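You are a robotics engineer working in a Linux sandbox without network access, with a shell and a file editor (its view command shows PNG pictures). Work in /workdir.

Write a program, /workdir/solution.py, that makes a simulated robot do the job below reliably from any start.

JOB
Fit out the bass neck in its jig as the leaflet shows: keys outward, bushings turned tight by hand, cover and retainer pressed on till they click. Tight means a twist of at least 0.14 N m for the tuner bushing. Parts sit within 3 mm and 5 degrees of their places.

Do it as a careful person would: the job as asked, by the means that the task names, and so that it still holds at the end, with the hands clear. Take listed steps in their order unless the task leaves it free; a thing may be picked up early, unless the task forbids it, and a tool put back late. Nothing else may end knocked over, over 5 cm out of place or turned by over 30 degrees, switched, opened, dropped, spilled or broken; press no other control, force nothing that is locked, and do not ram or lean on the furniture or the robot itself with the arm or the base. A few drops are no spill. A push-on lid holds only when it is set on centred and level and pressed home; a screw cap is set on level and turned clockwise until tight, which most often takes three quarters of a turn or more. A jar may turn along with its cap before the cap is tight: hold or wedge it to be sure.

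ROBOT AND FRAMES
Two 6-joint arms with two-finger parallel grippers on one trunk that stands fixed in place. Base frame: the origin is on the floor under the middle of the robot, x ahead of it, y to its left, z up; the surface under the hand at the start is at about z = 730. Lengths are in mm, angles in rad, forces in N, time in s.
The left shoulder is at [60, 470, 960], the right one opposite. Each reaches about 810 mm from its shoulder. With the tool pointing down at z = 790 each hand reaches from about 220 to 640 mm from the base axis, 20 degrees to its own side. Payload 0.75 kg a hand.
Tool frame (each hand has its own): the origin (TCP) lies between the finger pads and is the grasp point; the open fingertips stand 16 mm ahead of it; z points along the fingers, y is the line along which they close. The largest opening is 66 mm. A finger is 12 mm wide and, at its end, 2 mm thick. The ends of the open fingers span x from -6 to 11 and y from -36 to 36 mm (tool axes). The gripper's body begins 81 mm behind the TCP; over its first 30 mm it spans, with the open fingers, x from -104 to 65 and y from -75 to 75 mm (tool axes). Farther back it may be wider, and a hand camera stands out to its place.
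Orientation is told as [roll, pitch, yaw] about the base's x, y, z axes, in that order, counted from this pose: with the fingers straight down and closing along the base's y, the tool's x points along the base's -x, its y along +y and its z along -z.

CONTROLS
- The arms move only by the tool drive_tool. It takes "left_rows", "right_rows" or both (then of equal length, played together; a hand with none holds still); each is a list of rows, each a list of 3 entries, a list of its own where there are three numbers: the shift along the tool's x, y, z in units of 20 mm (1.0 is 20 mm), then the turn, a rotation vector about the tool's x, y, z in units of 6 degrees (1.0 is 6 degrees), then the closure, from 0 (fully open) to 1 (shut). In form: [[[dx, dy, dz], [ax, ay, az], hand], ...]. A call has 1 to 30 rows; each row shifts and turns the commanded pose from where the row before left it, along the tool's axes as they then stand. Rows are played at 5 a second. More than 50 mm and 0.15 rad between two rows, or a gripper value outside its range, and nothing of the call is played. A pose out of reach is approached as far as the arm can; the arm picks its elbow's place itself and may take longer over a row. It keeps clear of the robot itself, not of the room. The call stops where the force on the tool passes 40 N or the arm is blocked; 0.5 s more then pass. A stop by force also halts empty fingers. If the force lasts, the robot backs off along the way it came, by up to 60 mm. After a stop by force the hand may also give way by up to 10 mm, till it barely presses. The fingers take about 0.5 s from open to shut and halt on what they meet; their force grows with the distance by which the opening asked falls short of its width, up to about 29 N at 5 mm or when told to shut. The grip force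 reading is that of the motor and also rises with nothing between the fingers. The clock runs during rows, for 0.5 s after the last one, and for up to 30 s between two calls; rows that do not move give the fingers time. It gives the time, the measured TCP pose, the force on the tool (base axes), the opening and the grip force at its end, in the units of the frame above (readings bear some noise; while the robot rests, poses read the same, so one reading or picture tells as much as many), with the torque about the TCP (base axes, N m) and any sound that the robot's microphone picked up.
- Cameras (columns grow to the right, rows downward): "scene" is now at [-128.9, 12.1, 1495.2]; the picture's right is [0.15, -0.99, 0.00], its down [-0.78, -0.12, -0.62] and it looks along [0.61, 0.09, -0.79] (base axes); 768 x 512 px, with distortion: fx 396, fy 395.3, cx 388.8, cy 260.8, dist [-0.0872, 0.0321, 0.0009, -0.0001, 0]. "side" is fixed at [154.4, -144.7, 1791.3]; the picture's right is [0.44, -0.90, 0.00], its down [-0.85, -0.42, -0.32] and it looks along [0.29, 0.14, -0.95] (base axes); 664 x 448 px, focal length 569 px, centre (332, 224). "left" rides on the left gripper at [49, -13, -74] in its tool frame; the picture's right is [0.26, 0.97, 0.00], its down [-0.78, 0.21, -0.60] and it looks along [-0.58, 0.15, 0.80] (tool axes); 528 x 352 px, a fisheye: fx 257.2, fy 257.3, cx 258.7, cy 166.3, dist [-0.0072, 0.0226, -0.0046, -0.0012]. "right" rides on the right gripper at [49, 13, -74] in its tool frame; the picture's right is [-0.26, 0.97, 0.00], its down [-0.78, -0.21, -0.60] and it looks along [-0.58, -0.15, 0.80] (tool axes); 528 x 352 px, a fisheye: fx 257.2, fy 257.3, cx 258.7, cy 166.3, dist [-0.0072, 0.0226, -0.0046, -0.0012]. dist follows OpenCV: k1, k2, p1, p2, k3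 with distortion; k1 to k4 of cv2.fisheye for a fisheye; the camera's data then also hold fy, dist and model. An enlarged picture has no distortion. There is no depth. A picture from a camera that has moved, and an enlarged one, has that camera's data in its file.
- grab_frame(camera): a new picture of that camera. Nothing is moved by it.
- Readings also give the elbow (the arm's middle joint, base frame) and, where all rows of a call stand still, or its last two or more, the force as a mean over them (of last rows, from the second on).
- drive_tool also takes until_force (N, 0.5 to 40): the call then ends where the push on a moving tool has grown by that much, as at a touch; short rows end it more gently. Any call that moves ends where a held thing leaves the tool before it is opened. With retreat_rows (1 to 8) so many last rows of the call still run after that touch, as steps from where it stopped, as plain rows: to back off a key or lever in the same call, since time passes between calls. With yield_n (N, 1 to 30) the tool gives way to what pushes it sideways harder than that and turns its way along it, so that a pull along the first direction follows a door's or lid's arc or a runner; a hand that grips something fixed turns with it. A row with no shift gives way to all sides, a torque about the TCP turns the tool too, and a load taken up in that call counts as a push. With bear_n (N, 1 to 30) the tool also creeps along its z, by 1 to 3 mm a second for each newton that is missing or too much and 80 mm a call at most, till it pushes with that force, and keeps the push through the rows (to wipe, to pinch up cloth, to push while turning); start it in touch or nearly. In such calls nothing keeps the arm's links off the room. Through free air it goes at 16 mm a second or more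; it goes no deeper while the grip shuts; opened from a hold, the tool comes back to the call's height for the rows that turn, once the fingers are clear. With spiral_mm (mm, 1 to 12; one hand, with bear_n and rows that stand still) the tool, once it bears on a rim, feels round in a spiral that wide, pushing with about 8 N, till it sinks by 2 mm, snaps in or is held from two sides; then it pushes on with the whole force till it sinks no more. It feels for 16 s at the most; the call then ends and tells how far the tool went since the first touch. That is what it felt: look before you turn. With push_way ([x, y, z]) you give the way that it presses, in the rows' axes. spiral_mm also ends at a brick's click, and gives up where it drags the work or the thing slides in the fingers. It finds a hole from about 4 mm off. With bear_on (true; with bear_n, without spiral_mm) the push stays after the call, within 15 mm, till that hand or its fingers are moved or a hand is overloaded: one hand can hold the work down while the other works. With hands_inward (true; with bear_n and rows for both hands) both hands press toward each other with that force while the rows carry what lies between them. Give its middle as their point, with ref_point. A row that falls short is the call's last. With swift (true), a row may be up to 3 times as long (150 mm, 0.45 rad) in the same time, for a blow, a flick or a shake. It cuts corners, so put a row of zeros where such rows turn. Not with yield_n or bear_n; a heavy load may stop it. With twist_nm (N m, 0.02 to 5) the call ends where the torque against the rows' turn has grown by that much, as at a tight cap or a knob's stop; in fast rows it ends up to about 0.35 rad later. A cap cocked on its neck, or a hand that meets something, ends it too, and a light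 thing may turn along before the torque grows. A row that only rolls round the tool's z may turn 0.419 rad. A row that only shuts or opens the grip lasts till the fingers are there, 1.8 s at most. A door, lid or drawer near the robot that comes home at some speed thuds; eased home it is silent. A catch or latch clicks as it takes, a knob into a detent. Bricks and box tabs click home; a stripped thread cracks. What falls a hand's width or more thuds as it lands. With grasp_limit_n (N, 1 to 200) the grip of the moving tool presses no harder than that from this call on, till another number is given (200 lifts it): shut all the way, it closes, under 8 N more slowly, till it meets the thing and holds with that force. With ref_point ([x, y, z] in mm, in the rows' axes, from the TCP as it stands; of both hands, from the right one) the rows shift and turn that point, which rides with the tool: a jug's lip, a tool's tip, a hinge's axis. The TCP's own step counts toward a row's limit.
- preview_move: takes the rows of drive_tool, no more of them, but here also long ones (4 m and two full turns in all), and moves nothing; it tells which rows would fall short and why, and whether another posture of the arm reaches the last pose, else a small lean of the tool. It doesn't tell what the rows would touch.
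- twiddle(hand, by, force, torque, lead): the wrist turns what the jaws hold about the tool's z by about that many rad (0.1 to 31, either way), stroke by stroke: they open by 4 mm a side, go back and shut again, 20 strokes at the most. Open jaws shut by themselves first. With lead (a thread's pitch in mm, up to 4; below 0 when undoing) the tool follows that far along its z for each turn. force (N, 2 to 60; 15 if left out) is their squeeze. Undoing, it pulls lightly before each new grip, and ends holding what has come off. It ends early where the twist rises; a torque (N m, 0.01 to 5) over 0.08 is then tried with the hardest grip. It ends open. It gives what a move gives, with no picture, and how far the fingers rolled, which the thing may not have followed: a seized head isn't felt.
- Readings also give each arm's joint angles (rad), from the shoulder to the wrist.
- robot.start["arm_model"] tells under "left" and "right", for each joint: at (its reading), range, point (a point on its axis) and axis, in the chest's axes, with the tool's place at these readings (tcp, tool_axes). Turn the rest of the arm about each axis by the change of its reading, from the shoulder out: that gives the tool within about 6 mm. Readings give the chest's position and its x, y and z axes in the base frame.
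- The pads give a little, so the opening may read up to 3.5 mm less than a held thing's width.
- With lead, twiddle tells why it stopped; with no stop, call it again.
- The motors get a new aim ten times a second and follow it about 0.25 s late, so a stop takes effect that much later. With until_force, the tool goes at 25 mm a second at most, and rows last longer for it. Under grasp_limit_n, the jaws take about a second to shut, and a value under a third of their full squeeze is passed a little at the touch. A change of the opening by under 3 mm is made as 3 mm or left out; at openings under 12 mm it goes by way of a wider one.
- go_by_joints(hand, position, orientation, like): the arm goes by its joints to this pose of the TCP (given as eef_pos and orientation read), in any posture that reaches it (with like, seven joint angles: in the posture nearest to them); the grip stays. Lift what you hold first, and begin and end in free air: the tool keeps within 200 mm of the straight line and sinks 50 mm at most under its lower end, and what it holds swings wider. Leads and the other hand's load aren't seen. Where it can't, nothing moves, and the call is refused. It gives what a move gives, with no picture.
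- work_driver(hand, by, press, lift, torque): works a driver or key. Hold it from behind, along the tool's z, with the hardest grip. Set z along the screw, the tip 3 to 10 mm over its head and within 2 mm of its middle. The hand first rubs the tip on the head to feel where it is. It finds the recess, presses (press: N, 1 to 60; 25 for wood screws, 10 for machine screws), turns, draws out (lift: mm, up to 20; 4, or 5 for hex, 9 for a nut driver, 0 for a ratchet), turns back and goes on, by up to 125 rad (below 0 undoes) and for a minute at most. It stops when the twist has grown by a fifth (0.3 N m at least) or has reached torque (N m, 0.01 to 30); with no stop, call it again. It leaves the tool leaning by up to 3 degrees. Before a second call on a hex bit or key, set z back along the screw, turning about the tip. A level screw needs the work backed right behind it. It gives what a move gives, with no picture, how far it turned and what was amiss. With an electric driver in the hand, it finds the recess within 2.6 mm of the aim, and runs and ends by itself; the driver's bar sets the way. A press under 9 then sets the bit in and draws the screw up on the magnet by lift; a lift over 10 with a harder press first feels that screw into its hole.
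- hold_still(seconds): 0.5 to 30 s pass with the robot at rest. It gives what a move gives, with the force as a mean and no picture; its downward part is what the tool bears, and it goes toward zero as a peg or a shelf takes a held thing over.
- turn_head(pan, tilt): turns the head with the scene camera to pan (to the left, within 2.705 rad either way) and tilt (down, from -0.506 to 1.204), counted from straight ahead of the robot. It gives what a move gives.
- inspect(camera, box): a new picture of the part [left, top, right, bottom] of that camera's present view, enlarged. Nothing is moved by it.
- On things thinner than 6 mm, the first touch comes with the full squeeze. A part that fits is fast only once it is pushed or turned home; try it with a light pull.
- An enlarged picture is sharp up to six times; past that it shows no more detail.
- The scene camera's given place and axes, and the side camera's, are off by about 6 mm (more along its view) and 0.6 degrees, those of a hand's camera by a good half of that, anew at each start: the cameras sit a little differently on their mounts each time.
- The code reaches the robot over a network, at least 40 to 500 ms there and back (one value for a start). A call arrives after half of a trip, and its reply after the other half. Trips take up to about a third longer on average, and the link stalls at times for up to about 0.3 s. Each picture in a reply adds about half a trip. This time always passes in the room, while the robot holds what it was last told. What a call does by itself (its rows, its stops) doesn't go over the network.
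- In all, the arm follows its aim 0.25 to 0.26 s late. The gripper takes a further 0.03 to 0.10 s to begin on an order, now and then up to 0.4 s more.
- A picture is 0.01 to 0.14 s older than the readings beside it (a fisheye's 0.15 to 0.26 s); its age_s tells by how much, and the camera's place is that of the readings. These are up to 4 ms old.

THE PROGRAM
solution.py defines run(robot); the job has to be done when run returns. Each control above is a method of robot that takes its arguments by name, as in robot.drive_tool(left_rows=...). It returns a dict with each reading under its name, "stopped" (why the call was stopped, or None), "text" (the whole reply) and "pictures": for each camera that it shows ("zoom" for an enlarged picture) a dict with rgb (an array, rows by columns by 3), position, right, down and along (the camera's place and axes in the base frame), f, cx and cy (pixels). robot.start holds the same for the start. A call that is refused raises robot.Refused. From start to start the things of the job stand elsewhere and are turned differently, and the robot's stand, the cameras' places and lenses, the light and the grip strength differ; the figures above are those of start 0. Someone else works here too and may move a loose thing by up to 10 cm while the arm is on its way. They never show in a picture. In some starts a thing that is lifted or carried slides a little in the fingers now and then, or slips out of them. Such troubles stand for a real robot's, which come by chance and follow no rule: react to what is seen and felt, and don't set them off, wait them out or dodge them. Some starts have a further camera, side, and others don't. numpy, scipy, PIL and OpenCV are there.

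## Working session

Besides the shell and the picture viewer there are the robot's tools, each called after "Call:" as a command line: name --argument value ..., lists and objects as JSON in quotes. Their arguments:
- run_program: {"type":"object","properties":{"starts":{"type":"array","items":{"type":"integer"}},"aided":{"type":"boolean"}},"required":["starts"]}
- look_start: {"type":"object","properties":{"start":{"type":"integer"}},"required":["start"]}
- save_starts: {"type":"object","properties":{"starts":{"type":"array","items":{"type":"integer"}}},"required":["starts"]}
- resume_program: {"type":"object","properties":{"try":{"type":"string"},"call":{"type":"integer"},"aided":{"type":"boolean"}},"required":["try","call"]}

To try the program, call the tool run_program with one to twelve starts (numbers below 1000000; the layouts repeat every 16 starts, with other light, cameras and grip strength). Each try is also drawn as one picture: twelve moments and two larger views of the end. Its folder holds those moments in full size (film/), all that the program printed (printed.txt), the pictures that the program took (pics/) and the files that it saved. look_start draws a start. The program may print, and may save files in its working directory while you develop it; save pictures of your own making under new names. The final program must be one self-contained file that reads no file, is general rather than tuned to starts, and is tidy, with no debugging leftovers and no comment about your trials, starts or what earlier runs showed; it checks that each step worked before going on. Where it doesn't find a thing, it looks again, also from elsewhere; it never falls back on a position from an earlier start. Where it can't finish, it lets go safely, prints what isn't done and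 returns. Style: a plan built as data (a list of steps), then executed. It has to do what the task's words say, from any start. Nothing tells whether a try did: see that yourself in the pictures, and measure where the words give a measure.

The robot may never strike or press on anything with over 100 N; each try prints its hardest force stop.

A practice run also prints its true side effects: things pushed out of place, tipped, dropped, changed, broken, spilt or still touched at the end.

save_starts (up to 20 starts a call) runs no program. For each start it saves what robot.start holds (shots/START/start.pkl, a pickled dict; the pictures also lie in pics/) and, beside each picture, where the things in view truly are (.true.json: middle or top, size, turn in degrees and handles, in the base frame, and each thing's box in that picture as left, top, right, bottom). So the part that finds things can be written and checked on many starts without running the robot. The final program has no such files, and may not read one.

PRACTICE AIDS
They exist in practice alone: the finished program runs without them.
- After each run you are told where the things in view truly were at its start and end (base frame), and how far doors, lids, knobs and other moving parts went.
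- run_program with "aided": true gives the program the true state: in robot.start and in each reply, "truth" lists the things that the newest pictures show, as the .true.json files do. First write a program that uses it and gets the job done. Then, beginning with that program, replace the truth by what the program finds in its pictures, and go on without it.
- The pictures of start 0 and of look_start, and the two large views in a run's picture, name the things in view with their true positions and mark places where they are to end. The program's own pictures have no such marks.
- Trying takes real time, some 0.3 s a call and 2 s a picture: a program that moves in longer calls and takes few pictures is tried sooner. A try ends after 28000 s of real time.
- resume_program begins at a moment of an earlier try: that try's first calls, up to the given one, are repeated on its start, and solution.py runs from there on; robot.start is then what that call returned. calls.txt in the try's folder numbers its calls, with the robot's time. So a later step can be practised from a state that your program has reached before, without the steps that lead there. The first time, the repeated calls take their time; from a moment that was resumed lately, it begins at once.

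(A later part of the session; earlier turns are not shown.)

View /tmp/a.png

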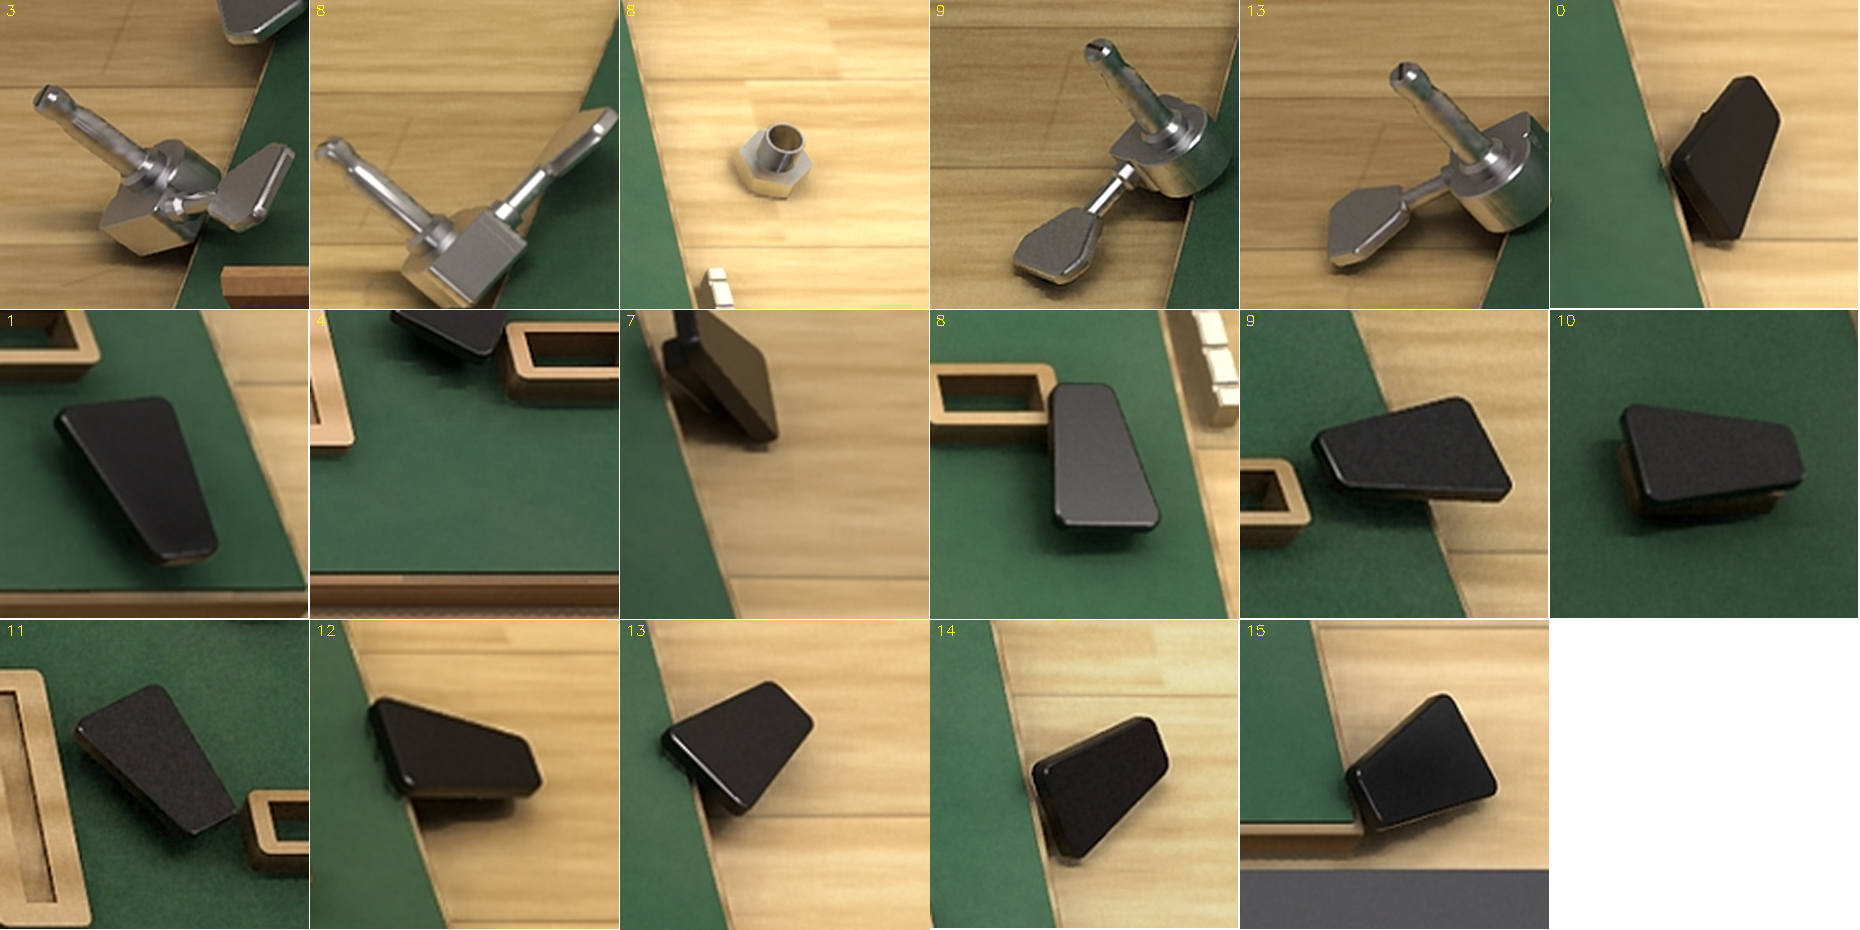

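```bash
cd /workdir; ls; wc -l src/*.py
```

```text
dev
pics
runs
shots
solution.py
src
start0
  119 src/a_geom.py
  131 src/b_shape.py
  170 src/c_view.py
   63 src/d_kin.py
  142 src/e_parts.py
   46 src/f_belief.py
  192 src/g_arm.py
  193 src/h_cell.py
  190 src/i_plan.py
  125 src/j_survey.py
  126 src/k_hands.py
   87 src/l_spanner.py
  109 src/m_job.py
 1693 total
```

```bash
cd /workdir; cat src/a_geom.py src/b_shape.py src/c_view.py
```

```text
import functools
import itertools

import cv2
import numpy as np
from scipy.spatial.transform import Rotation

# ------------------------------------------------------------------ geometry

DEG = np.pi / 180
X, Y, Z = np.eye(3)


def rot(vector):
    return cv2.Rodrigues(np.array(vector, float))[0]


def rotvec(R):
    return Rotation.from_matrix(R).as_rotvec()


def rx(a):
    c, s = np.cos(a), np.sin(a)
    return np.array([[1, 0, 0], [0, c, -s], [0, s, c]])


def ry(a):
    c, s = np.cos(a), np.sin(a)
    return np.array([[c, 0, s], [0, 1, 0], [-s, 0, c]])


def rz(a):
    c, s = np.cos(a), np.sin(a)
    return np.array([[c, -s, 0], [s, c, 0], [0, 0, 1]])


def pose(R=None, p=(0, 0, 0)):
    T = np.eye(4)
    if R is not None:
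        T[:3, :3] = R
    T[:3, 3] = p
    return T


def at(x, y, z, yaw=0.0):
    return pose(rz(yaw), (x, y, z))


def inv(T):
    return pose(T[:3, :3].T, -T[:3, :3].T @ T[:3, 3])


def apply(T, points):
    return np.asarray(points, float) @ T[:3, :3].T + T[:3, 3]


def nudged(T, twist):
    """T shifted by twist[:3] and turned about its own origin by twist[3:], in outer axes."""
    return pose(rot(twist[3:]) @ T[:3, :3], T[:3, 3] + twist[:3])


def shifted(T, shift):
    return pose(T[:3, :3], T[:3, 3] + shift)


def gap(A, B):
    """The twist for which nudged(A, twist) is B."""
    return np.r_[B[:3, 3] - A[:3, 3], rotvec(B[:3, :3] @ A[:3, :3].T)]


def unit(v):
    return v / (np.linalg.norm(v, axis=-1, keepdims=True) + 1e-12)


def length(v):
    return float(np.linalg.norm(v))


def wrap(a, period=2 * np.pi):
    return (a + period / 2) % period - period / 2


def yaw_of(T):
    return np.arctan2(T[1, 0] - T[0, 1], T[0, 0] + T[1, 1])


def angle_between(a, b):
    return float(np.arccos(np.clip(unit(a) @ unit(b), -1, 1)))


def skew(v):
    return np.array([[0, -v[2], v[1]], [v[2], 0, -v[0]], [-v[1], v[0], 0]])


def spread(xy, z, tilt, yaw):
    """Covariance of a pose from its standard deviations (mm, degrees)."""
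    return np.diag(np.array([xy, xy, z, tilt * DEG, tilt * DEG, yaw * DEG]) ** 2)


def carry(source, target):
    """The matrix that tells a twist about the point source as one about the point target."""
    A = np.eye(6)
    A[:3, 3:] = -skew(np.asarray(target) - source)
    return A


def about(point, T, deviations):
    """The covariance of a pose T whose deviations (mm, degrees) are told about another point."""
    A = carry(point, T[:3, 3])
    return A @ np.diag(np.array(deviations) * (1, 1, 1, DEG, DEG, DEG)) ** 2 @ A.T


def both(R):
    """The matrix that turns both halves of a twist."""
    return np.kron(np.eye(2), R)


def between(A, B, share):
    return nudged(A, share * gap(A, B))
# -------------------------------------------------------------------- shapes


def circle(radius, x=0.0, y=0.0, n=24):
    a = (np.arange(n) + 0.5) * 2 * np.pi / n
    return np.c_[x + radius * np.cos(a), y + radius * np.sin(a)]


def rounded(corners, radius):
    """An anticlockwise convex outline with its corners rounded off."""
    corners, out = np.asarray(corners, float), []
    for before, here, after in zip(np.roll(corners, 1, 0), corners, np.roll(corners, -1, 0)):
        u, v = unit(here - before), unit(after - here)
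        turn = np.arctan2(u[0] * v[1] - u[1] * v[0], u @ v)
        centre = here + unit(v - u) * radius / np.cos(turn / 2)
        a = np.arctan2(-u[0], u[1]) + np.linspace(0, turn, 5)
        out.extend(centre + radius * np.c_[np.cos(a), np.sin(a)])
    return np.array(out)


def rectangle(x0, x1, y0, y1, radius=0.0):
    corners = np.array([[x0, y0], [x1, y0], [x1, y1], [x0, y1]], float)
    return rounded(corners, radius) if radius else corners


def ring(outline, z):
    return np.c_[outline, np.broadcast_to(z, len(outline))]


class Shape:
    """A rigid thing as convex solids, with points along the edges that a camera can see."""

    def __init__(self, step):
        self.step = step
        self.solids = []
        self.rows = []

    def line(self, a, b, face, other_face, smooth=False, weight=1.0, bright=0):
        """An edge between two faces; seen from face, it is brighter on its left (1) or right (-1)."""
        a, b = np.asarray(a, float), np.asarray(b, float)
        size = length(b - a)
        n = max(1, int(round(size / self.step)))
        for k in range(n):
            self.rows.append(np.r_[a + (b - a) * (k + 0.5) / n, (b - a) / size, face, other_face,
                                   smooth, weight * size / n, bright])
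        return self

    def mark(self, outline, z, weight=1.0, bright=0, face=Z):
        """The rim of a hole or an inlay in a level face."""
        points = ring(outline, z)
        for a, b in zip(points, np.roll(points, -1, 0)):
            self.line(a, b, face, face, weight=weight, bright=bright * face[2])
        return self

    def loft(self, lower, upper, weights=(1.0, 1.0, 1.0), bright=0):
        """A solid between two rings; weights tell how well its foot, sides and top rim show."""
        after, above = np.roll(lower, -1, 0), np.roll(upper, -1, 0)
        sides = unit(np.cross(above - lower, upper - after))
        top = unit(np.cross(upper, above).sum(0))
        foot = -unit(np.cross(lower, after).sum(0))
        normals = np.vstack([sides, foot, top])
        corners = np.vstack([lower, upper])
        self.solids.append((normals, (corners @ normals.T).max(0), corners))
        for k, side in enumerate(sides):
            if weights[0]:
                self.line(lower[k], after[k], foot, side, weight=weights[0])
            if weights[1]:
                self.line(lower[k], upper[k], sides[k - 1], side, sides[k - 1] @ side > 0.8, weights[1])
            if weights[2]:
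                self.line(upper[k], above[k], top, side, weight=weights[2], bright=bright)
        return self

    def prism(self, outline, z0, z1, weights=(1.0, 1.0, 1.0), bright=0):
        return self.loft(ring(outline, z0), ring(outline, z1), weights, bright)

    def distance(self, points):
        """About how far each point is outside the shape."""
        return np.min([(points @ normals.T - offsets).max(1) for normals, offsets, _ in self.solids], 0)

    def clearance(self, points, cap):
        """The same, but no more than cap, which is quicker."""
        near = ((self.boxes[:, 0] < points.max(0) + cap) & (self.boxes[:, 1] > points.min(0) - cap)).all(1)
        least = np.full(len(points), float(cap))
        for k in np.flatnonzero(near):
            least = np.minimum(least, (self.solids[k][0] @ points.T - self.solids[k][1][:, None]).max(0))
        return least

    def inside(self, points, margin=0.0):
        return self.distance(points) < margin

    def done(self):
        """Pack the edge points, leaving out seams between solids that join flush."""
        rows = np.array(self.rows).reshape(-1, 15)
        P, A, B = rows[:, 0:3], rows[:, 6:9], rows[:, 9:12]
        seam = self.inside(P, -0.1)
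        for one, two in ((A, B), (B, A)):
            beyond = P + 0.3 * unit(two - one * (one * two).sum(1, keepdims=True))
            flush = self.inside(beyond - 0.15 * one) & ~self.inside(beyond + 0.15 * one)
            seam |= flush & ((one * two).sum(1) < 0.8)
        self.rows = rows[~seam]
        self.corners = np.vstack([solid[2] for solid in self.solids] + [P])
        self.boxes = np.array([(c.min(0), c.max(0)) for _, _, c in self.solids])
        self.middle = (self.corners.min(0) + self.corners.max(0)) / 2
        self.radius = np.linalg.norm(self.corners - self.middle, axis=1).max()
        self.balls = [(c.mean(0), np.linalg.norm(c - c.mean(0), axis=1).max()) for _, _, c in self.solids]
        return self

    def hides(self, points, eye, margin=-0.15):
        """Which points lie behind this shape as seen from eye (all in its own frame)."""
        hidden = np.zeros(len(points), bool)
        rays = eye - points
        squares = (rays * rays).sum(1)
        for (normals, offsets, _), (centre, radius) in zip(self.solids, self.balls):
            along = np.clip(((centre - points) * rays).sum(1) / squares, 0, 1)
            miss = points + along[:, None] * rays - centre
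            near = np.flatnonzero(~hidden & ((miss * miss).sum(1) < (radius + margin + 1) ** 2))
            if len(near):
                room = offsets + margin - points[near] @ normals.T
                rate = rays[near] @ normals.T + 1e-9
                enter = np.where(rate < 0, room / rate, 0).max(1)
                leave = np.where(rate > 0, room / rate, 1).min(1)
                hidden[near] = np.maximum(enter, 0) < np.minimum(leave, 1)
        return hidden

    def showing(self, eye):
        """The edge points that face eye and that the shape itself does not hide."""
        rows = self.rows
        rays = eye - rows[:, 0:3]
        one, two = (rays * rows[:, 6:9]).sum(1) > 0, (rays * rows[:, 9:12]).sum(1) > 0
        rows = rows[np.where(rows[:, 12] > 0, one != two, one | two)]
        return rows[~self.hides(rows[:, 0:3], eye)]
# ------------------------------------------------------------------ pictures


class View:
    """A picture with its camera; T is the camera's pose (right, down, along)."""

    def __init__(self, picture):
        u, _, v = np.linalg.svd(np.array([picture["right"], picture["down"], picture["along"]]).T)
        self.T = pose(u @ v, picture["position"])
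        self.f = np.array([picture["f"], picture.get("fy", picture["f"])])
        self.c = np.array([picture["cx"], picture["cy"]]) - 0.5
        self.model = picture.get("model")
        self.k = picture.get("dist")
        self.rgb = np.asarray(picture["rgb"])
        self.size = np.array(self.rgb.shape[1::-1])
        self.image = cv2.GaussianBlur(self.rgb.astype(np.float32), (0, 0), 0.7)
        self.blind = np.zeros(self.rgb.shape[:2], np.uint8)
        self.gate = np.ones(self.rgb.shape[:2], np.float32)

    @property
    def eye(self):
        return self.T[:3, 3]

    def pixels(self, local):
        k = self.k
        if self.model == "fisheye":
            r = np.hypot(local[..., 0], local[..., 1]) + 1e-9
            t = np.minimum(np.arctan2(r, local[..., 2]), 1.5)
            s = t * t
            scale = t * (1 + s * (k[0] + s * (k[1] + s * (k[2] + s * k[3])))) / r
            return local[..., :2] * scale[..., None] * self.f + self.c
        u = local[..., :2] / np.maximum(local[..., 2:], 1e-3)
        if self.model == "radial":
            x, y = u[..., 0], u[..., 1]
            s = x * x + y * y
            scale = 1 + s * (k[0] + s * (k[1] + s * k[4]))
            u = np.stack([x * scale + 2 * k[2] * x * y + k[3] * (s + 2 * x * x),
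                          y * scale + k[2] * (s + 2 * y * y) + 2 * k[3] * x * y], -1)
        return u * self.f + self.c

    def project(self, points):
        return self.pixels((np.asarray(points, float) - self.eye) @ self.T[:3, :3])

    def within(self, uv, border=3):
        """Which pixels lie in the picture and outside its blind parts."""
        ok = ((uv > border) & (uv < self.size - 1 - border)).all(-1)
        whole = np.where(ok[..., None], uv + 0.5, 0).astype(int)
        return ok & (self.blind[whole[..., 1], whole[..., 0]] == 0)

    def sample(self, uv, image=None):
        uv = np.asarray(uv, np.float32)
        flat = uv.reshape(-1, uv.shape[-2] if uv.ndim > 2 else 1, 2)
        image = self.image if image is None else image
        parts = [cv2.remap(image, flat[k:k + 30000], None, cv2.INTER_LINEAR, borderMode=cv2.BORDER_REPLICATE)
                 for k in range(0, len(flat), 30000)]
        return np.concatenate(parts).reshape(uv.shape[:-1] + image.shape[2:])

    def blank(self, corners):
        """Make the picture blind where it shows the convex body with these corners."""
        local = apply(inv(self.T), corners)
        local[:, 2] = np.maximum(local[:, 2], 5)
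        outline = cv2.convexHull(np.clip(self.pixels(local), -3000, 3000).astype(np.int32))
        cv2.fillConvexPoly(self.blind, outline, 1)
        cv2.polylines(self.blind, [outline], True, 1, 6)

    def edges(self, uv, normals, bright, reach, keep=4):
        """Offsets and strengths (0 to 1) of the best edges that cross each search line."""
        steps = np.arange(-reach - 2, reach + 3.0)
        line = uv[:, None] + steps[:, None] * normals[:, None]
        aside = 1.2 * normals[:, None, ::-1] * (1, -1)
        one, two = self.sample(line + aside), self.sample(line - aside)
        colour = (one + two + self.sample(line)) / 3
        across = np.linalg.norm(colour[:, 2:] - colour[:, :-2], axis=2) / 2
        along = np.linalg.norm(one - two, axis=2)[:, 1:-1] / 2.4
        a, b, c = across[:, :-2], across[:, 1:-1], across[:, 2:]
        contrast = b / (2.0 + 0.04 * colour[:, 2:-2].mean(2))
        strength = contrast ** 2 / (1 + contrast ** 2) / (1 + (along[:, 1:-1] / (0.4 * b + 0.3)) ** 4)
        strength *= ((b >= a) & (b > c) & self.within(line[:, 2:-2], 1)) * self.sample(line[:, 2:-2], self.gate)
        strength *= (colour[:, 3:-1] - colour[:, 1:-3]).sum(2) * bright[:, None] >= 0
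        offsets = steps[2:-2] + 0.5 * (a - c) / np.minimum(a - 2 * b + c, -1e-6)
        best = np.argsort(-strength, 1)[:, :keep]
        strength = np.take_along_axis(strength, best, 1)
        return np.where(strength > 0, np.take_along_axis(offsets, best, 1), 0), strength


class Trace:
    """The edge points of a shape at a pose that one view shows."""

    def __init__(self, view, shape, T, others=(), most=500):
        rows = shape.showing(apply(inv(T), view.eye))
        rows = rows[view.within(view.project(apply(T, rows[:, :3])))]
        for other, place in others:
            back = inv(place)
            rows = rows[~other.hides(apply(back @ T, rows[:, :3]), apply(back, view.eye))]
        stride = len(rows) // most + 1
        rows = rows[::stride]
        self.view, self.points, self.bright = view, rows[:, :3], rows[:, 14]
        world = apply(T, self.points)
        self.uv = view.project(world)
        tangents = view.project(world + rows[:, 3:6] @ T[:3, :3].T * 0.1) - self.uv
        self.normals = unit(tangents)[:, ::-1] * (1, -1)
        self.span = np.linalg.norm(tangents, axis=1) * 10 * rows[:, 13] * stride
        slopes = np.stack([((view.project(world + 0.1 * e) - self.uv) * self.normals).sum(1) * 10
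                           for e in np.eye(3)], 1)
        self.scale = np.linalg.norm(slopes, axis=1)
        self.jacobian = np.c_[slopes, np.cross(world - T[:3, 3], slopes)]
        self.offsets = self.strength = np.zeros((0, 1))

    def search(self, reach):
        if len(self.uv):
            self.offsets, self.strength = self.view.edges(self.uv, self.normals, self.bright, int(reach))
        return self

    def moved(self, T):
        return ((self.view.project(apply(T, self.points)) - self.uv) * self.normals).sum(1)

    def pull(self, moved, blur):
        """For each point: how far its edge lies, and how sure that match is."""
        misses = self.offsets - moved[:, None]
        weights = self.strength * np.exp(-0.5 * (misses / blur[:, None]) ** 2)
        total = weights.sum(1)
        return (weights * misses).sum(1) / (total + 1e-9), total / (total + 0.15)

    def support(self):
        """Per point, how well an edge of the picture backs it up (0 to 1)."""
        self.search(3)
        slack = np.hypot(0.9, 0.25 * self.scale)
        return (self.strength * np.exp(-0.5 * (self.offsets / slack[:, None]) ** 2)).max(1)


class Fit:
    """A pose, what the edges alone tell about it, the share of them found and their length."""

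    def __init__(self, T, information, score, span):
        self.T, self.information, self.score, self.span = T, information, score, span


def rate(view, shape, T, others=()):
    trace = Trace(view, shape, T, others)
    span = trace.span.sum()
    return (trace.support() @ trace.span / span if span else 0.0), span


def refine(view, shape, T, prior, cov, others=(), blurs=(4.0, 2.0, 1.0), noise=0.12):
    """Draw a shape from the pose T onto the picture's edges; prior and cov tell what is expected."""
    firmness, information = np.linalg.inv(cov), np.zeros((6, 6))
    for blur in blurs:
        trace = Trace(view, shape, T, others).search(2.5 * blur + 2)
        for _ in range(4 if len(trace.uv) else 0):
            miss, sure = trace.pull(trace.moved(T), np.hypot(blur, 0.2 * trace.scale))
            weight = sure * trace.span / 12 / (0.15 * blur ** 2 + (noise * trace.scale) ** 2)
            information = trace.jacobian.T @ (trace.jacobian * weight[:, None])
            drive = firmness @ gap(T, prior) + trace.jacobian.T @ (weight * miss)
            T = nudged(T, 1.3 * np.linalg.solve(firmness + information, drive))
    return Fit(T, information, *rate(view, shape, T, others))


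def match(view, shape, prior, cov, others=(), tries=24):
    """The best fit near the expected pose, from as many first guesses as its doubt calls for."""
    trace = Trace(view, shape, prior, others)
    if trace.span.sum() < 30:
        return Fit(prior, np.zeros((6, 6)), 0.0, 0.0)
    doubt = np.sqrt(np.average(((trace.jacobian @ cov) * trace.jacobian).sum(1), weights=trace.span))
    blurs = [b for b in (12.0, 8.0, 5.0, 3.0) if b < 1.5 * doubt][-4:] + [2.0, 1.0]
    guesses = np.random.default_rng(0).multivariate_normal(np.zeros(6), cov, int(np.clip(doubt - 2, 0, tries)))
    fits = [refine(view, shape, nudged(prior, guess), prior, 3 * cov, others, blurs)
            for guess in [np.zeros(6), *guesses]]
    firmness = np.linalg.inv(cov)
    return max(fits, key=lambda fit: fit.score * min(1.0, 1.3 * fit.span / trace.span.sum())
               - 0.002 * gap(prior, fit.T) @ firmness @ gap(prior, fit.T))
```

```bash
cd /workdir; cat src/d_kin.py src/e_parts.py src/f_belief.py
```

```text
# ---------------------------------------------------------------- kinematics

SIDE = {"left": -1, "right": 1}
DOWN = np.diag([-1.0, 1.0, -1.0])
UPPER_ARM, FOREARM, HAND = np.array([59.55, 0, 300.0]), 300.0, 199.7
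JOINT_LOW = np.array([-3.054, -1.815, 0.035, -3.054, -1.833, -3.054])
JOINT_HIGH = np.array([3.054, 1.222, 3.107, 3.054, 2.199, 3.054])


def shoulder(hand):
    return np.array([60.0, -470.0 * SIDE[hand], 960.0])


def chain(hand, q):
    """The tool's pose at these joint angles, with each joint's axis and a point on it."""
    s, base = SIDE[hand], shoulder(hand)
    R0 = rz(s * q[0])
    R1 = R0 @ ry(q[1])
    R2 = R1 @ ry(q[2])
    R3 = R2 @ rz(s * q[3])
    R5 = R3 @ ry(q[4]) @ rz(s * q[5])
    elbow = base + R1 @ UPPER_ARM
    wrist = elbow + R2[:, 2] * FOREARM
    axes = np.array([s * Z, R0[:, 1], R0[:, 1], s * R2[:, 2], R3[:, 1], s * R5[:, 2]])
    return pose(R5, wrist + R5[:, 2] * HAND), axes, np.array([base, base, elbow, wrist, wrist, wrist])


def joints_for(hand, T):
    """The joint angles for tool poses, elbow up, and how far each wrist is from the shoulder."""
    s, R = SIDE[hand], T[..., :3, :3]
    w = T[..., :3, 3] - R[..., 2] * HAND - shoulder(hand)
    turn, out = np.arctan2(w[..., 1], w[..., 0]), np.hypot(w[..., 0], w[..., 1])
    stretch, upper, crook = np.hypot(out, w[..., 2]), length(UPPER_ARM), np.arctan2(UPPER_ARM[0], UPPER_ARM[2])
    bend = np.arccos(np.clip((stretch ** 2 - upper ** 2 - FOREARM ** 2) / (2 * upper * FOREARM), -1, 1))
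    slope = np.arctan2(out, w[..., 2]) + np.arctan2(upper * np.sin(bend), FOREARM + upper * np.cos(bend))
    c, d, e, f = (v[..., None] for v in (np.cos(turn), np.sin(turn), np.cos(slope), np.sin(slope)))
    radial, second = c * R[..., 0, :] + d * R[..., 1, :], c * R[..., 1, :] - d * R[..., 0, :]
    first, third = e * radial - f * R[..., 2, :], f * radial + e * R[..., 2, :]
    return np.stack([s * turn, slope - bend - crook, bend + crook, s * np.arctan2(second[..., 2], first[..., 2]),
                     np.arccos(np.clip(third[..., 2], -1, 1)), s * np.arctan2(third[..., 1], -third[..., 0])], -1), stretch


def jacobian(hand, q, point):
    _, axes, origins = chain(hand, q)
    return np.vstack([np.cross(axes, point - origins).T, axes.T])


def mount(hand):
    """The hand camera's nominal pose in the tool frame."""
    s = SIDE[hand]
    along = unit(np.array([-0.5767, -0.154 * s, 0.8023]))
    right = unit(np.cross(Z, along) * -1)
    return pose(np.c_[right, np.cross(along, right), along], (49, 13 * s, -74))


def tool_reading(reply, hand):
    roll, pitch, yaw = reply[hand + "_orientation"]
    return pose(rz(yaw) @ ry(pitch) @ rx(roll) @ DOWN, reply[hand + "_eef_pos"])


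def tool_at(point, yaw=0.0, tilt=0.0):
    """The fingers point down, tipped by tilt toward the heading yaw."""
    return pose(rz(yaw) @ ry(-tilt) @ DOWN, point)
# --------------------------------------------------------------------- parts
# The kit's frame has its origin on the mat under the middle of the neck as it is delivered,
# y along the neck toward its heel and x toward the jig.

TABLE_Z = -10.0
MAT = (-64.0, 457.0, -488.0, 348.0)
JIG_X, POCKET_Z, PLATE_Z, NECK_Z = 145.85, 12.0, 16.3, 27.0
HEAD_Z, SLOT_Z, BOARD_Z, NECK_BALANCE = 15.2, 21.7, 27.0, 22.0
FACE_Z = NECK_Z + HEAD_Z
HOLES = [(23.0, -200.3), (23.0, -252.3), (23.0, -304.3), (-23.0, -238.3), (-23.0, -290.3)]
NUT_Y, COVER_Y, RETAINER_XY = -123.0, -162.2, (-13.0, -200.3)
POST_TOP, WASHER_Z, TUBE_Z, HEX_Z, TAB_Z, PIN_Z = 51.5, 2.0, 10.5, 16.8, 9.4, 10.5
WASHER_PEGS = [(72.0, 6.0 + 56 * k) for k in range(5)]
BUSHING_PEGS = [(64.0, -392.2), (108.0, -448.2), (152.0, -392.2), (196.0, -448.2), (240.0, -392.2)]
NUT_TRAY, COVER_FRAME, RETAINER_BLOCK = (-8.0, -392.2), (-16.0, -448.2), (42.0, -448.2)
LEAFLET = np.vstack([ring(rectangle(266, 455, -436, -6), 0), ring(rectangle(418, 455, -436, -6), 268)])
UNSEEN = (0, 0, 0)


def around(centre, half_x, half_y, radius=0.0):
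    return rectangle(centre[0] - half_x, centre[0] + half_x, centre[1] - half_y, centre[1] + half_y, radius)


def hexagon(across):
    a = np.arange(6) * np.pi / 3
    return across / np.sqrt(3) * np.c_[np.cos(a), np.sin(a)]


def kit_shape():
    """The mat with its holders, the jig and the leaflet."""
    shape = Shape(2.5)
    shape.prism(rectangle(-120, 700, -1000, 900), TABLE_Z - 40, TABLE_Z, UNSEEN)
    shape.prism(rectangle(*MAT), TABLE_Z, 0, (0, 0, 0.3))
    shape.prism(rectangle(JIG_X - 37.6, JIG_X + 37.6, -188, 325, 6), 0, POCKET_Z, (0, 0, 0.4))
    shape.prism(rectangle(JIG_X - 45.9, JIG_X + 45.9, -330.2, -178.3, 6), 0, PLATE_Z, (0, 0, 1), 1)
    for x, y in HOLES:
        shape.mark(around((JIG_X + x, y - np.sign(x) * 2.5), 13.35, 15.85), PLATE_Z, bright=-1)
    shape.prism(rectangle(JIG_X - 32, JIG_X + 32, 270.3, 314.9), POCKET_Z, NECK_Z, (0.5, 0.5, 1))
    wall = np.array([[31.2, POCKET_Z], [38.1, POCKET_Z], [38.1, 40.4], [34.5, 40.4], [31.2, 36.4]])
    for s, ends in ((1, (312.2, 273.2)), (-1, (273.2, 312.2))):
        shape.loft(*[np.c_[JIG_X + s * wall[:, 0], np.full(5, y), wall[:, 1]] for y in ends])
    shape.prism(around(NUT_TRAY, 28.4, 8.95, 2), 0, 4.4, (0, 0, 1), 1)
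    shape.prism(around(COVER_FRAME, 7, 13.5, 1), 0, 9.3, UNSEEN)
    shape.prism(around(RETAINER_BLOCK, 6.95, 6.95, 2), 0, 9.3, (0, 0, 1), 1)
    for x, y in BUSHING_PEGS:
        shape.prism(circle(4.1, x, y, 12), 0, 7.9, (0, 0.5, 1), 1)
    for x, y in WASHER_PEGS:
        shape.prism(circle(7.2, x, y, 12), 0, 8, UNSEEN).prism(circle(5.05, x, y, 12), 8, 11.2, (0, 0, 1), 1)
    return shape.loft(*np.split(LEAFLET, 2), UNSEEN).done()


def neck_half_width(y):
    return 22.4 + 8.0 * (y + 119.9) / 449.2


def neck_shape():
    shape = Shape(2.5)
    tip = rounded([[-41.7, -310.5], [41.7, -331], [41.7, -179], [-41.7, -205.3]], 6)[:10]
    outline = np.vstack([tip, [[41.7, -179], [22.6, -145.3], [-22.6, -145.3], [-41.7, -205.3]]])
    shape.prism(outline, 0, HEAD_Z, (0, 0, 1))
    for x, y in HOLES:
        shape.mark(circle(7.33, x, y), HEAD_Z, bright=-1)
    shape.mark(circle(2.3, *RETAINER_XY, 12), HEAD_Z, bright=-1).mark(around((0, COVER_Y), 3.8, 9.35), HEAD_Z, bright=-1)
    shape.loft(ring(rectangle(-22.6, 22.6, -145.3, -126.1), HEAD_Z), ring(rectangle(-22.5, 22.5, -129, -126.1), 25), UNSEEN)
    shape.prism(rectangle(-22.5, 22.5, -145.3, -119.9), 0, HEAD_Z, UNSEEN)
    shape.prism(rectangle(-22.5, 22.5, -126.1, -119.9), HEAD_Z, SLOT_Z, UNSEEN)
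    shape.prism(np.array([[-22.3, -119.9], [22.3, -119.9], [30.3, 329.3], [-30.3, 329.3]]), 0, BOARD_Z, (0, 0, 0.4))
    for y in -120.1 + 635.4 * (1 - 2 ** (-np.arange(1, 22) / 12)):
        w = neck_half_width(y) - 1.5
        for s in (1, -1):
            shape.line((-w, y + 1.05 * s, BOARD_Z + 0.7), (w, y + 1.05 * s, BOARD_Z + 0.7), Z, Z, weight=0.4, bright=-s)
    return shape.done()


def tuner_shape():
    """Its origin is under the post; the key points along x."""
    def shaft(radius, x0, x1):
        return [np.c_[np.full(12, x), circle(radius, -11.4, 9, 12)] for x in (x0, x1)]

    key = np.array([[31.8, -6.6], [47, -15.1], [55.5, -12.1], [55.5, 12.1], [47, 15.1], [31.8, 6.6]]) - (0, 11.4)
    shape = Shape(1.5)
    shape.prism(circle(12.9, n=32), 0, 15, (0.3, 0.3, 1)).prism(rectangle(-12.8, 12.8, -17.9, -5.2, 2.5), 0, 15, (0.3, 0.3, 1))
    shape.prism(circle(6.8), 15, 18.7, (0.3, 0, 0.5)).prism(circle(4.6), 18.7, 40, (0, 1, 0))
    shape.prism(circle(3.6), 40, 47, UNSEEN).prism(circle(4.7), 47, 50.5, (0, 1, 0.5))
    shape.loft(ring(circle(4.7), 50.5), ring(circle(3.6), POST_TOP), (0, 0, 1))
    shape.loft(*shaft(4.2, 12, 16.7), (0, 0.5, 0.3)).loft(*shaft(2.5, 16.7, 33), (0, 0.5, 0))
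    return shape.prism(rounded(key, 3), 6.5, 11.4, (0.2, 0, 1)).done()


def washer_shape():
    shape = Shape(1.0).prism(circle(10.75, n=32), 0, 1.5, (0.3, 0, 0.5))
    shape.loft(ring(circle(10.75, n=32), 1.5), ring(circle(10.25, n=32), WASHER_Z), (0, 0, 1))
    return shape.mark(circle(6.3), WASHER_Z).done()


def bushing_shape():
    shape = Shape(1.0).prism(circle(5.9), 0, TUBE_Z, (0.5, 0.5, 0)).prism(hexagon(18.9), TUBE_Z, HEX_Z, (0.5, 0.3, 1))
    shape.prism(circle(9.3), HEX_Z, 17.4, (0, 0, 1))
    return shape.mark(circle(5.0), 17.4).mark(circle(5.0), 0, face=-Z).done()


def nut_shape():
    shape = Shape(1.0).prism(around((0, 0), 22.65, 2.5), 0, 9, (0.5, 0.5, 1))
    for x, side in itertools.product(np.arange(-2, 3) * 9.2, (1, -1)):
        shape.line((x + 0.7 * side, -2.5, 9), (x + 0.7 * side, 2.5, 9), Z, Z)
    return shape.done()


def cover_shape():
    """Its wide end points along y."""
    def outline(grown):
        return rounded([[-5.45 - grown, -15 - grown], [5.45 + grown, -15 - grown],
                        [10.3 + grown, 15 + grown], [-10.3 - grown, 15 + grown]], 1.8 + grown)

    shape = Shape(1.0).prism(around((0, 0), 3.5, 9), 0, TAB_Z, (0.5, 0.5, 0))
    shape.prism(outline(0.7), TAB_Z, 11.7, (1, 0, 0.3))
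    return shape.loft(ring(outline(0.7), 11.7), ring(outline(0), 12.4), (0, 0, 0.7)).done()


def retainer_shape():
    shape = Shape(1.0).prism(circle(2.0, n=12), 0, PIN_Z, (0.5, 1, 0)).prism(circle(8.0), PIN_Z, 17.7, (1, 1, 0.5))
    return shape.loft(ring(circle(8.0), 17.7), ring(circle(7.1), 18.6), (0, 0, 1)).done()


def finger_shape(side):
    """One finger in the tool's frame, with the hand shut."""
    def section(x0, x1, y0, y1, z):
        return ring(rectangle(x0, x1, *sorted((side * y0, side * y1))), z)

    shape = Shape(1.5).loft(section(-21.7, 19.3, 5.5, 27, -40), section(-1.5, 8.9, 0, 0.7, 16), (0, 1, 1))
    return shape.loft(section(-29, 27, 7, 30, -81), section(-29, 27, 5.5, 27, -40), UNSEEN).done()


def palm_shape():
    """The gripper's body and its camera in the tool's frame, with some room round them."""
    shape = Shape(12).prism(rectangle(-108, 69, -79, 79), -200, -77)
    return shape.prism(rectangle(30, 72, -36, 36), -77, -63).done()


SHAPES = {"kit": kit_shape(), "neck": neck_shape(), "tuner": tuner_shape(), "washer": washer_shape(),
          "bushing": bushing_shape(), "nut": nut_shape(), "cover": cover_shape(), "retainer": retainer_shape(),
          "finger": finger_shape(1), "thumb": finger_shape(-1), "palm": palm_shape()}
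# -------------------------------------------------------------------- belief


class Belief:
    """Poses and errors, six numbers each, that are estimated together by a Kalman filter."""

    def __init__(self):
        self.values, self.slots, self.cov = {}, {}, np.zeros((0, 0))

    def __getitem__(self, key):
        return self.values[key]

    def set(self, key, value, cov):
        if key not in self.slots:
            self.slots[key] = slice(len(self.cov), len(self.cov) + 6)
            self.cov = np.pad(self.cov, (0, 6))
        self.values[key] = np.array(value, float)
        self.fade(key, 0.0, cov)

    def fade(self, key, kept, cov):
        """Keep only a share of what is known about an entry, and add new doubt."""
        slot = self.slots[key]
        self.cov[slot] *= kept
        self.cov[:, slot] *= kept
        self.cov[slot, slot] += cov

    def matrix(self, slopes):
        H = np.zeros((6, len(self.cov)))
        for key, slope in slopes.items():
            H[:, self.slots[key]] = slope
        return H

    def doubt(self, slopes):
        """The covariance of a twist that depends on the entries by these slopes."""
        H = self.matrix(slopes)
        return H @ self.cov @ H.T

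    def learn(self, slopes, information, drive):
        H = self.matrix(slopes)
        gain = self.cov @ H.T @ np.linalg.inv(np.eye(6) + information @ H @ self.cov @ H.T)
        change = gain @ drive
        self.cov = self.cov - gain @ information @ H @ self.cov
        self.cov = (self.cov + self.cov.T) / 2
        for key, slot in self.slots.items():
            value = self.values[key]
            self.values[key] = nudged(value, change[slot]) if value.ndim == 2 else value + change[slot]
```

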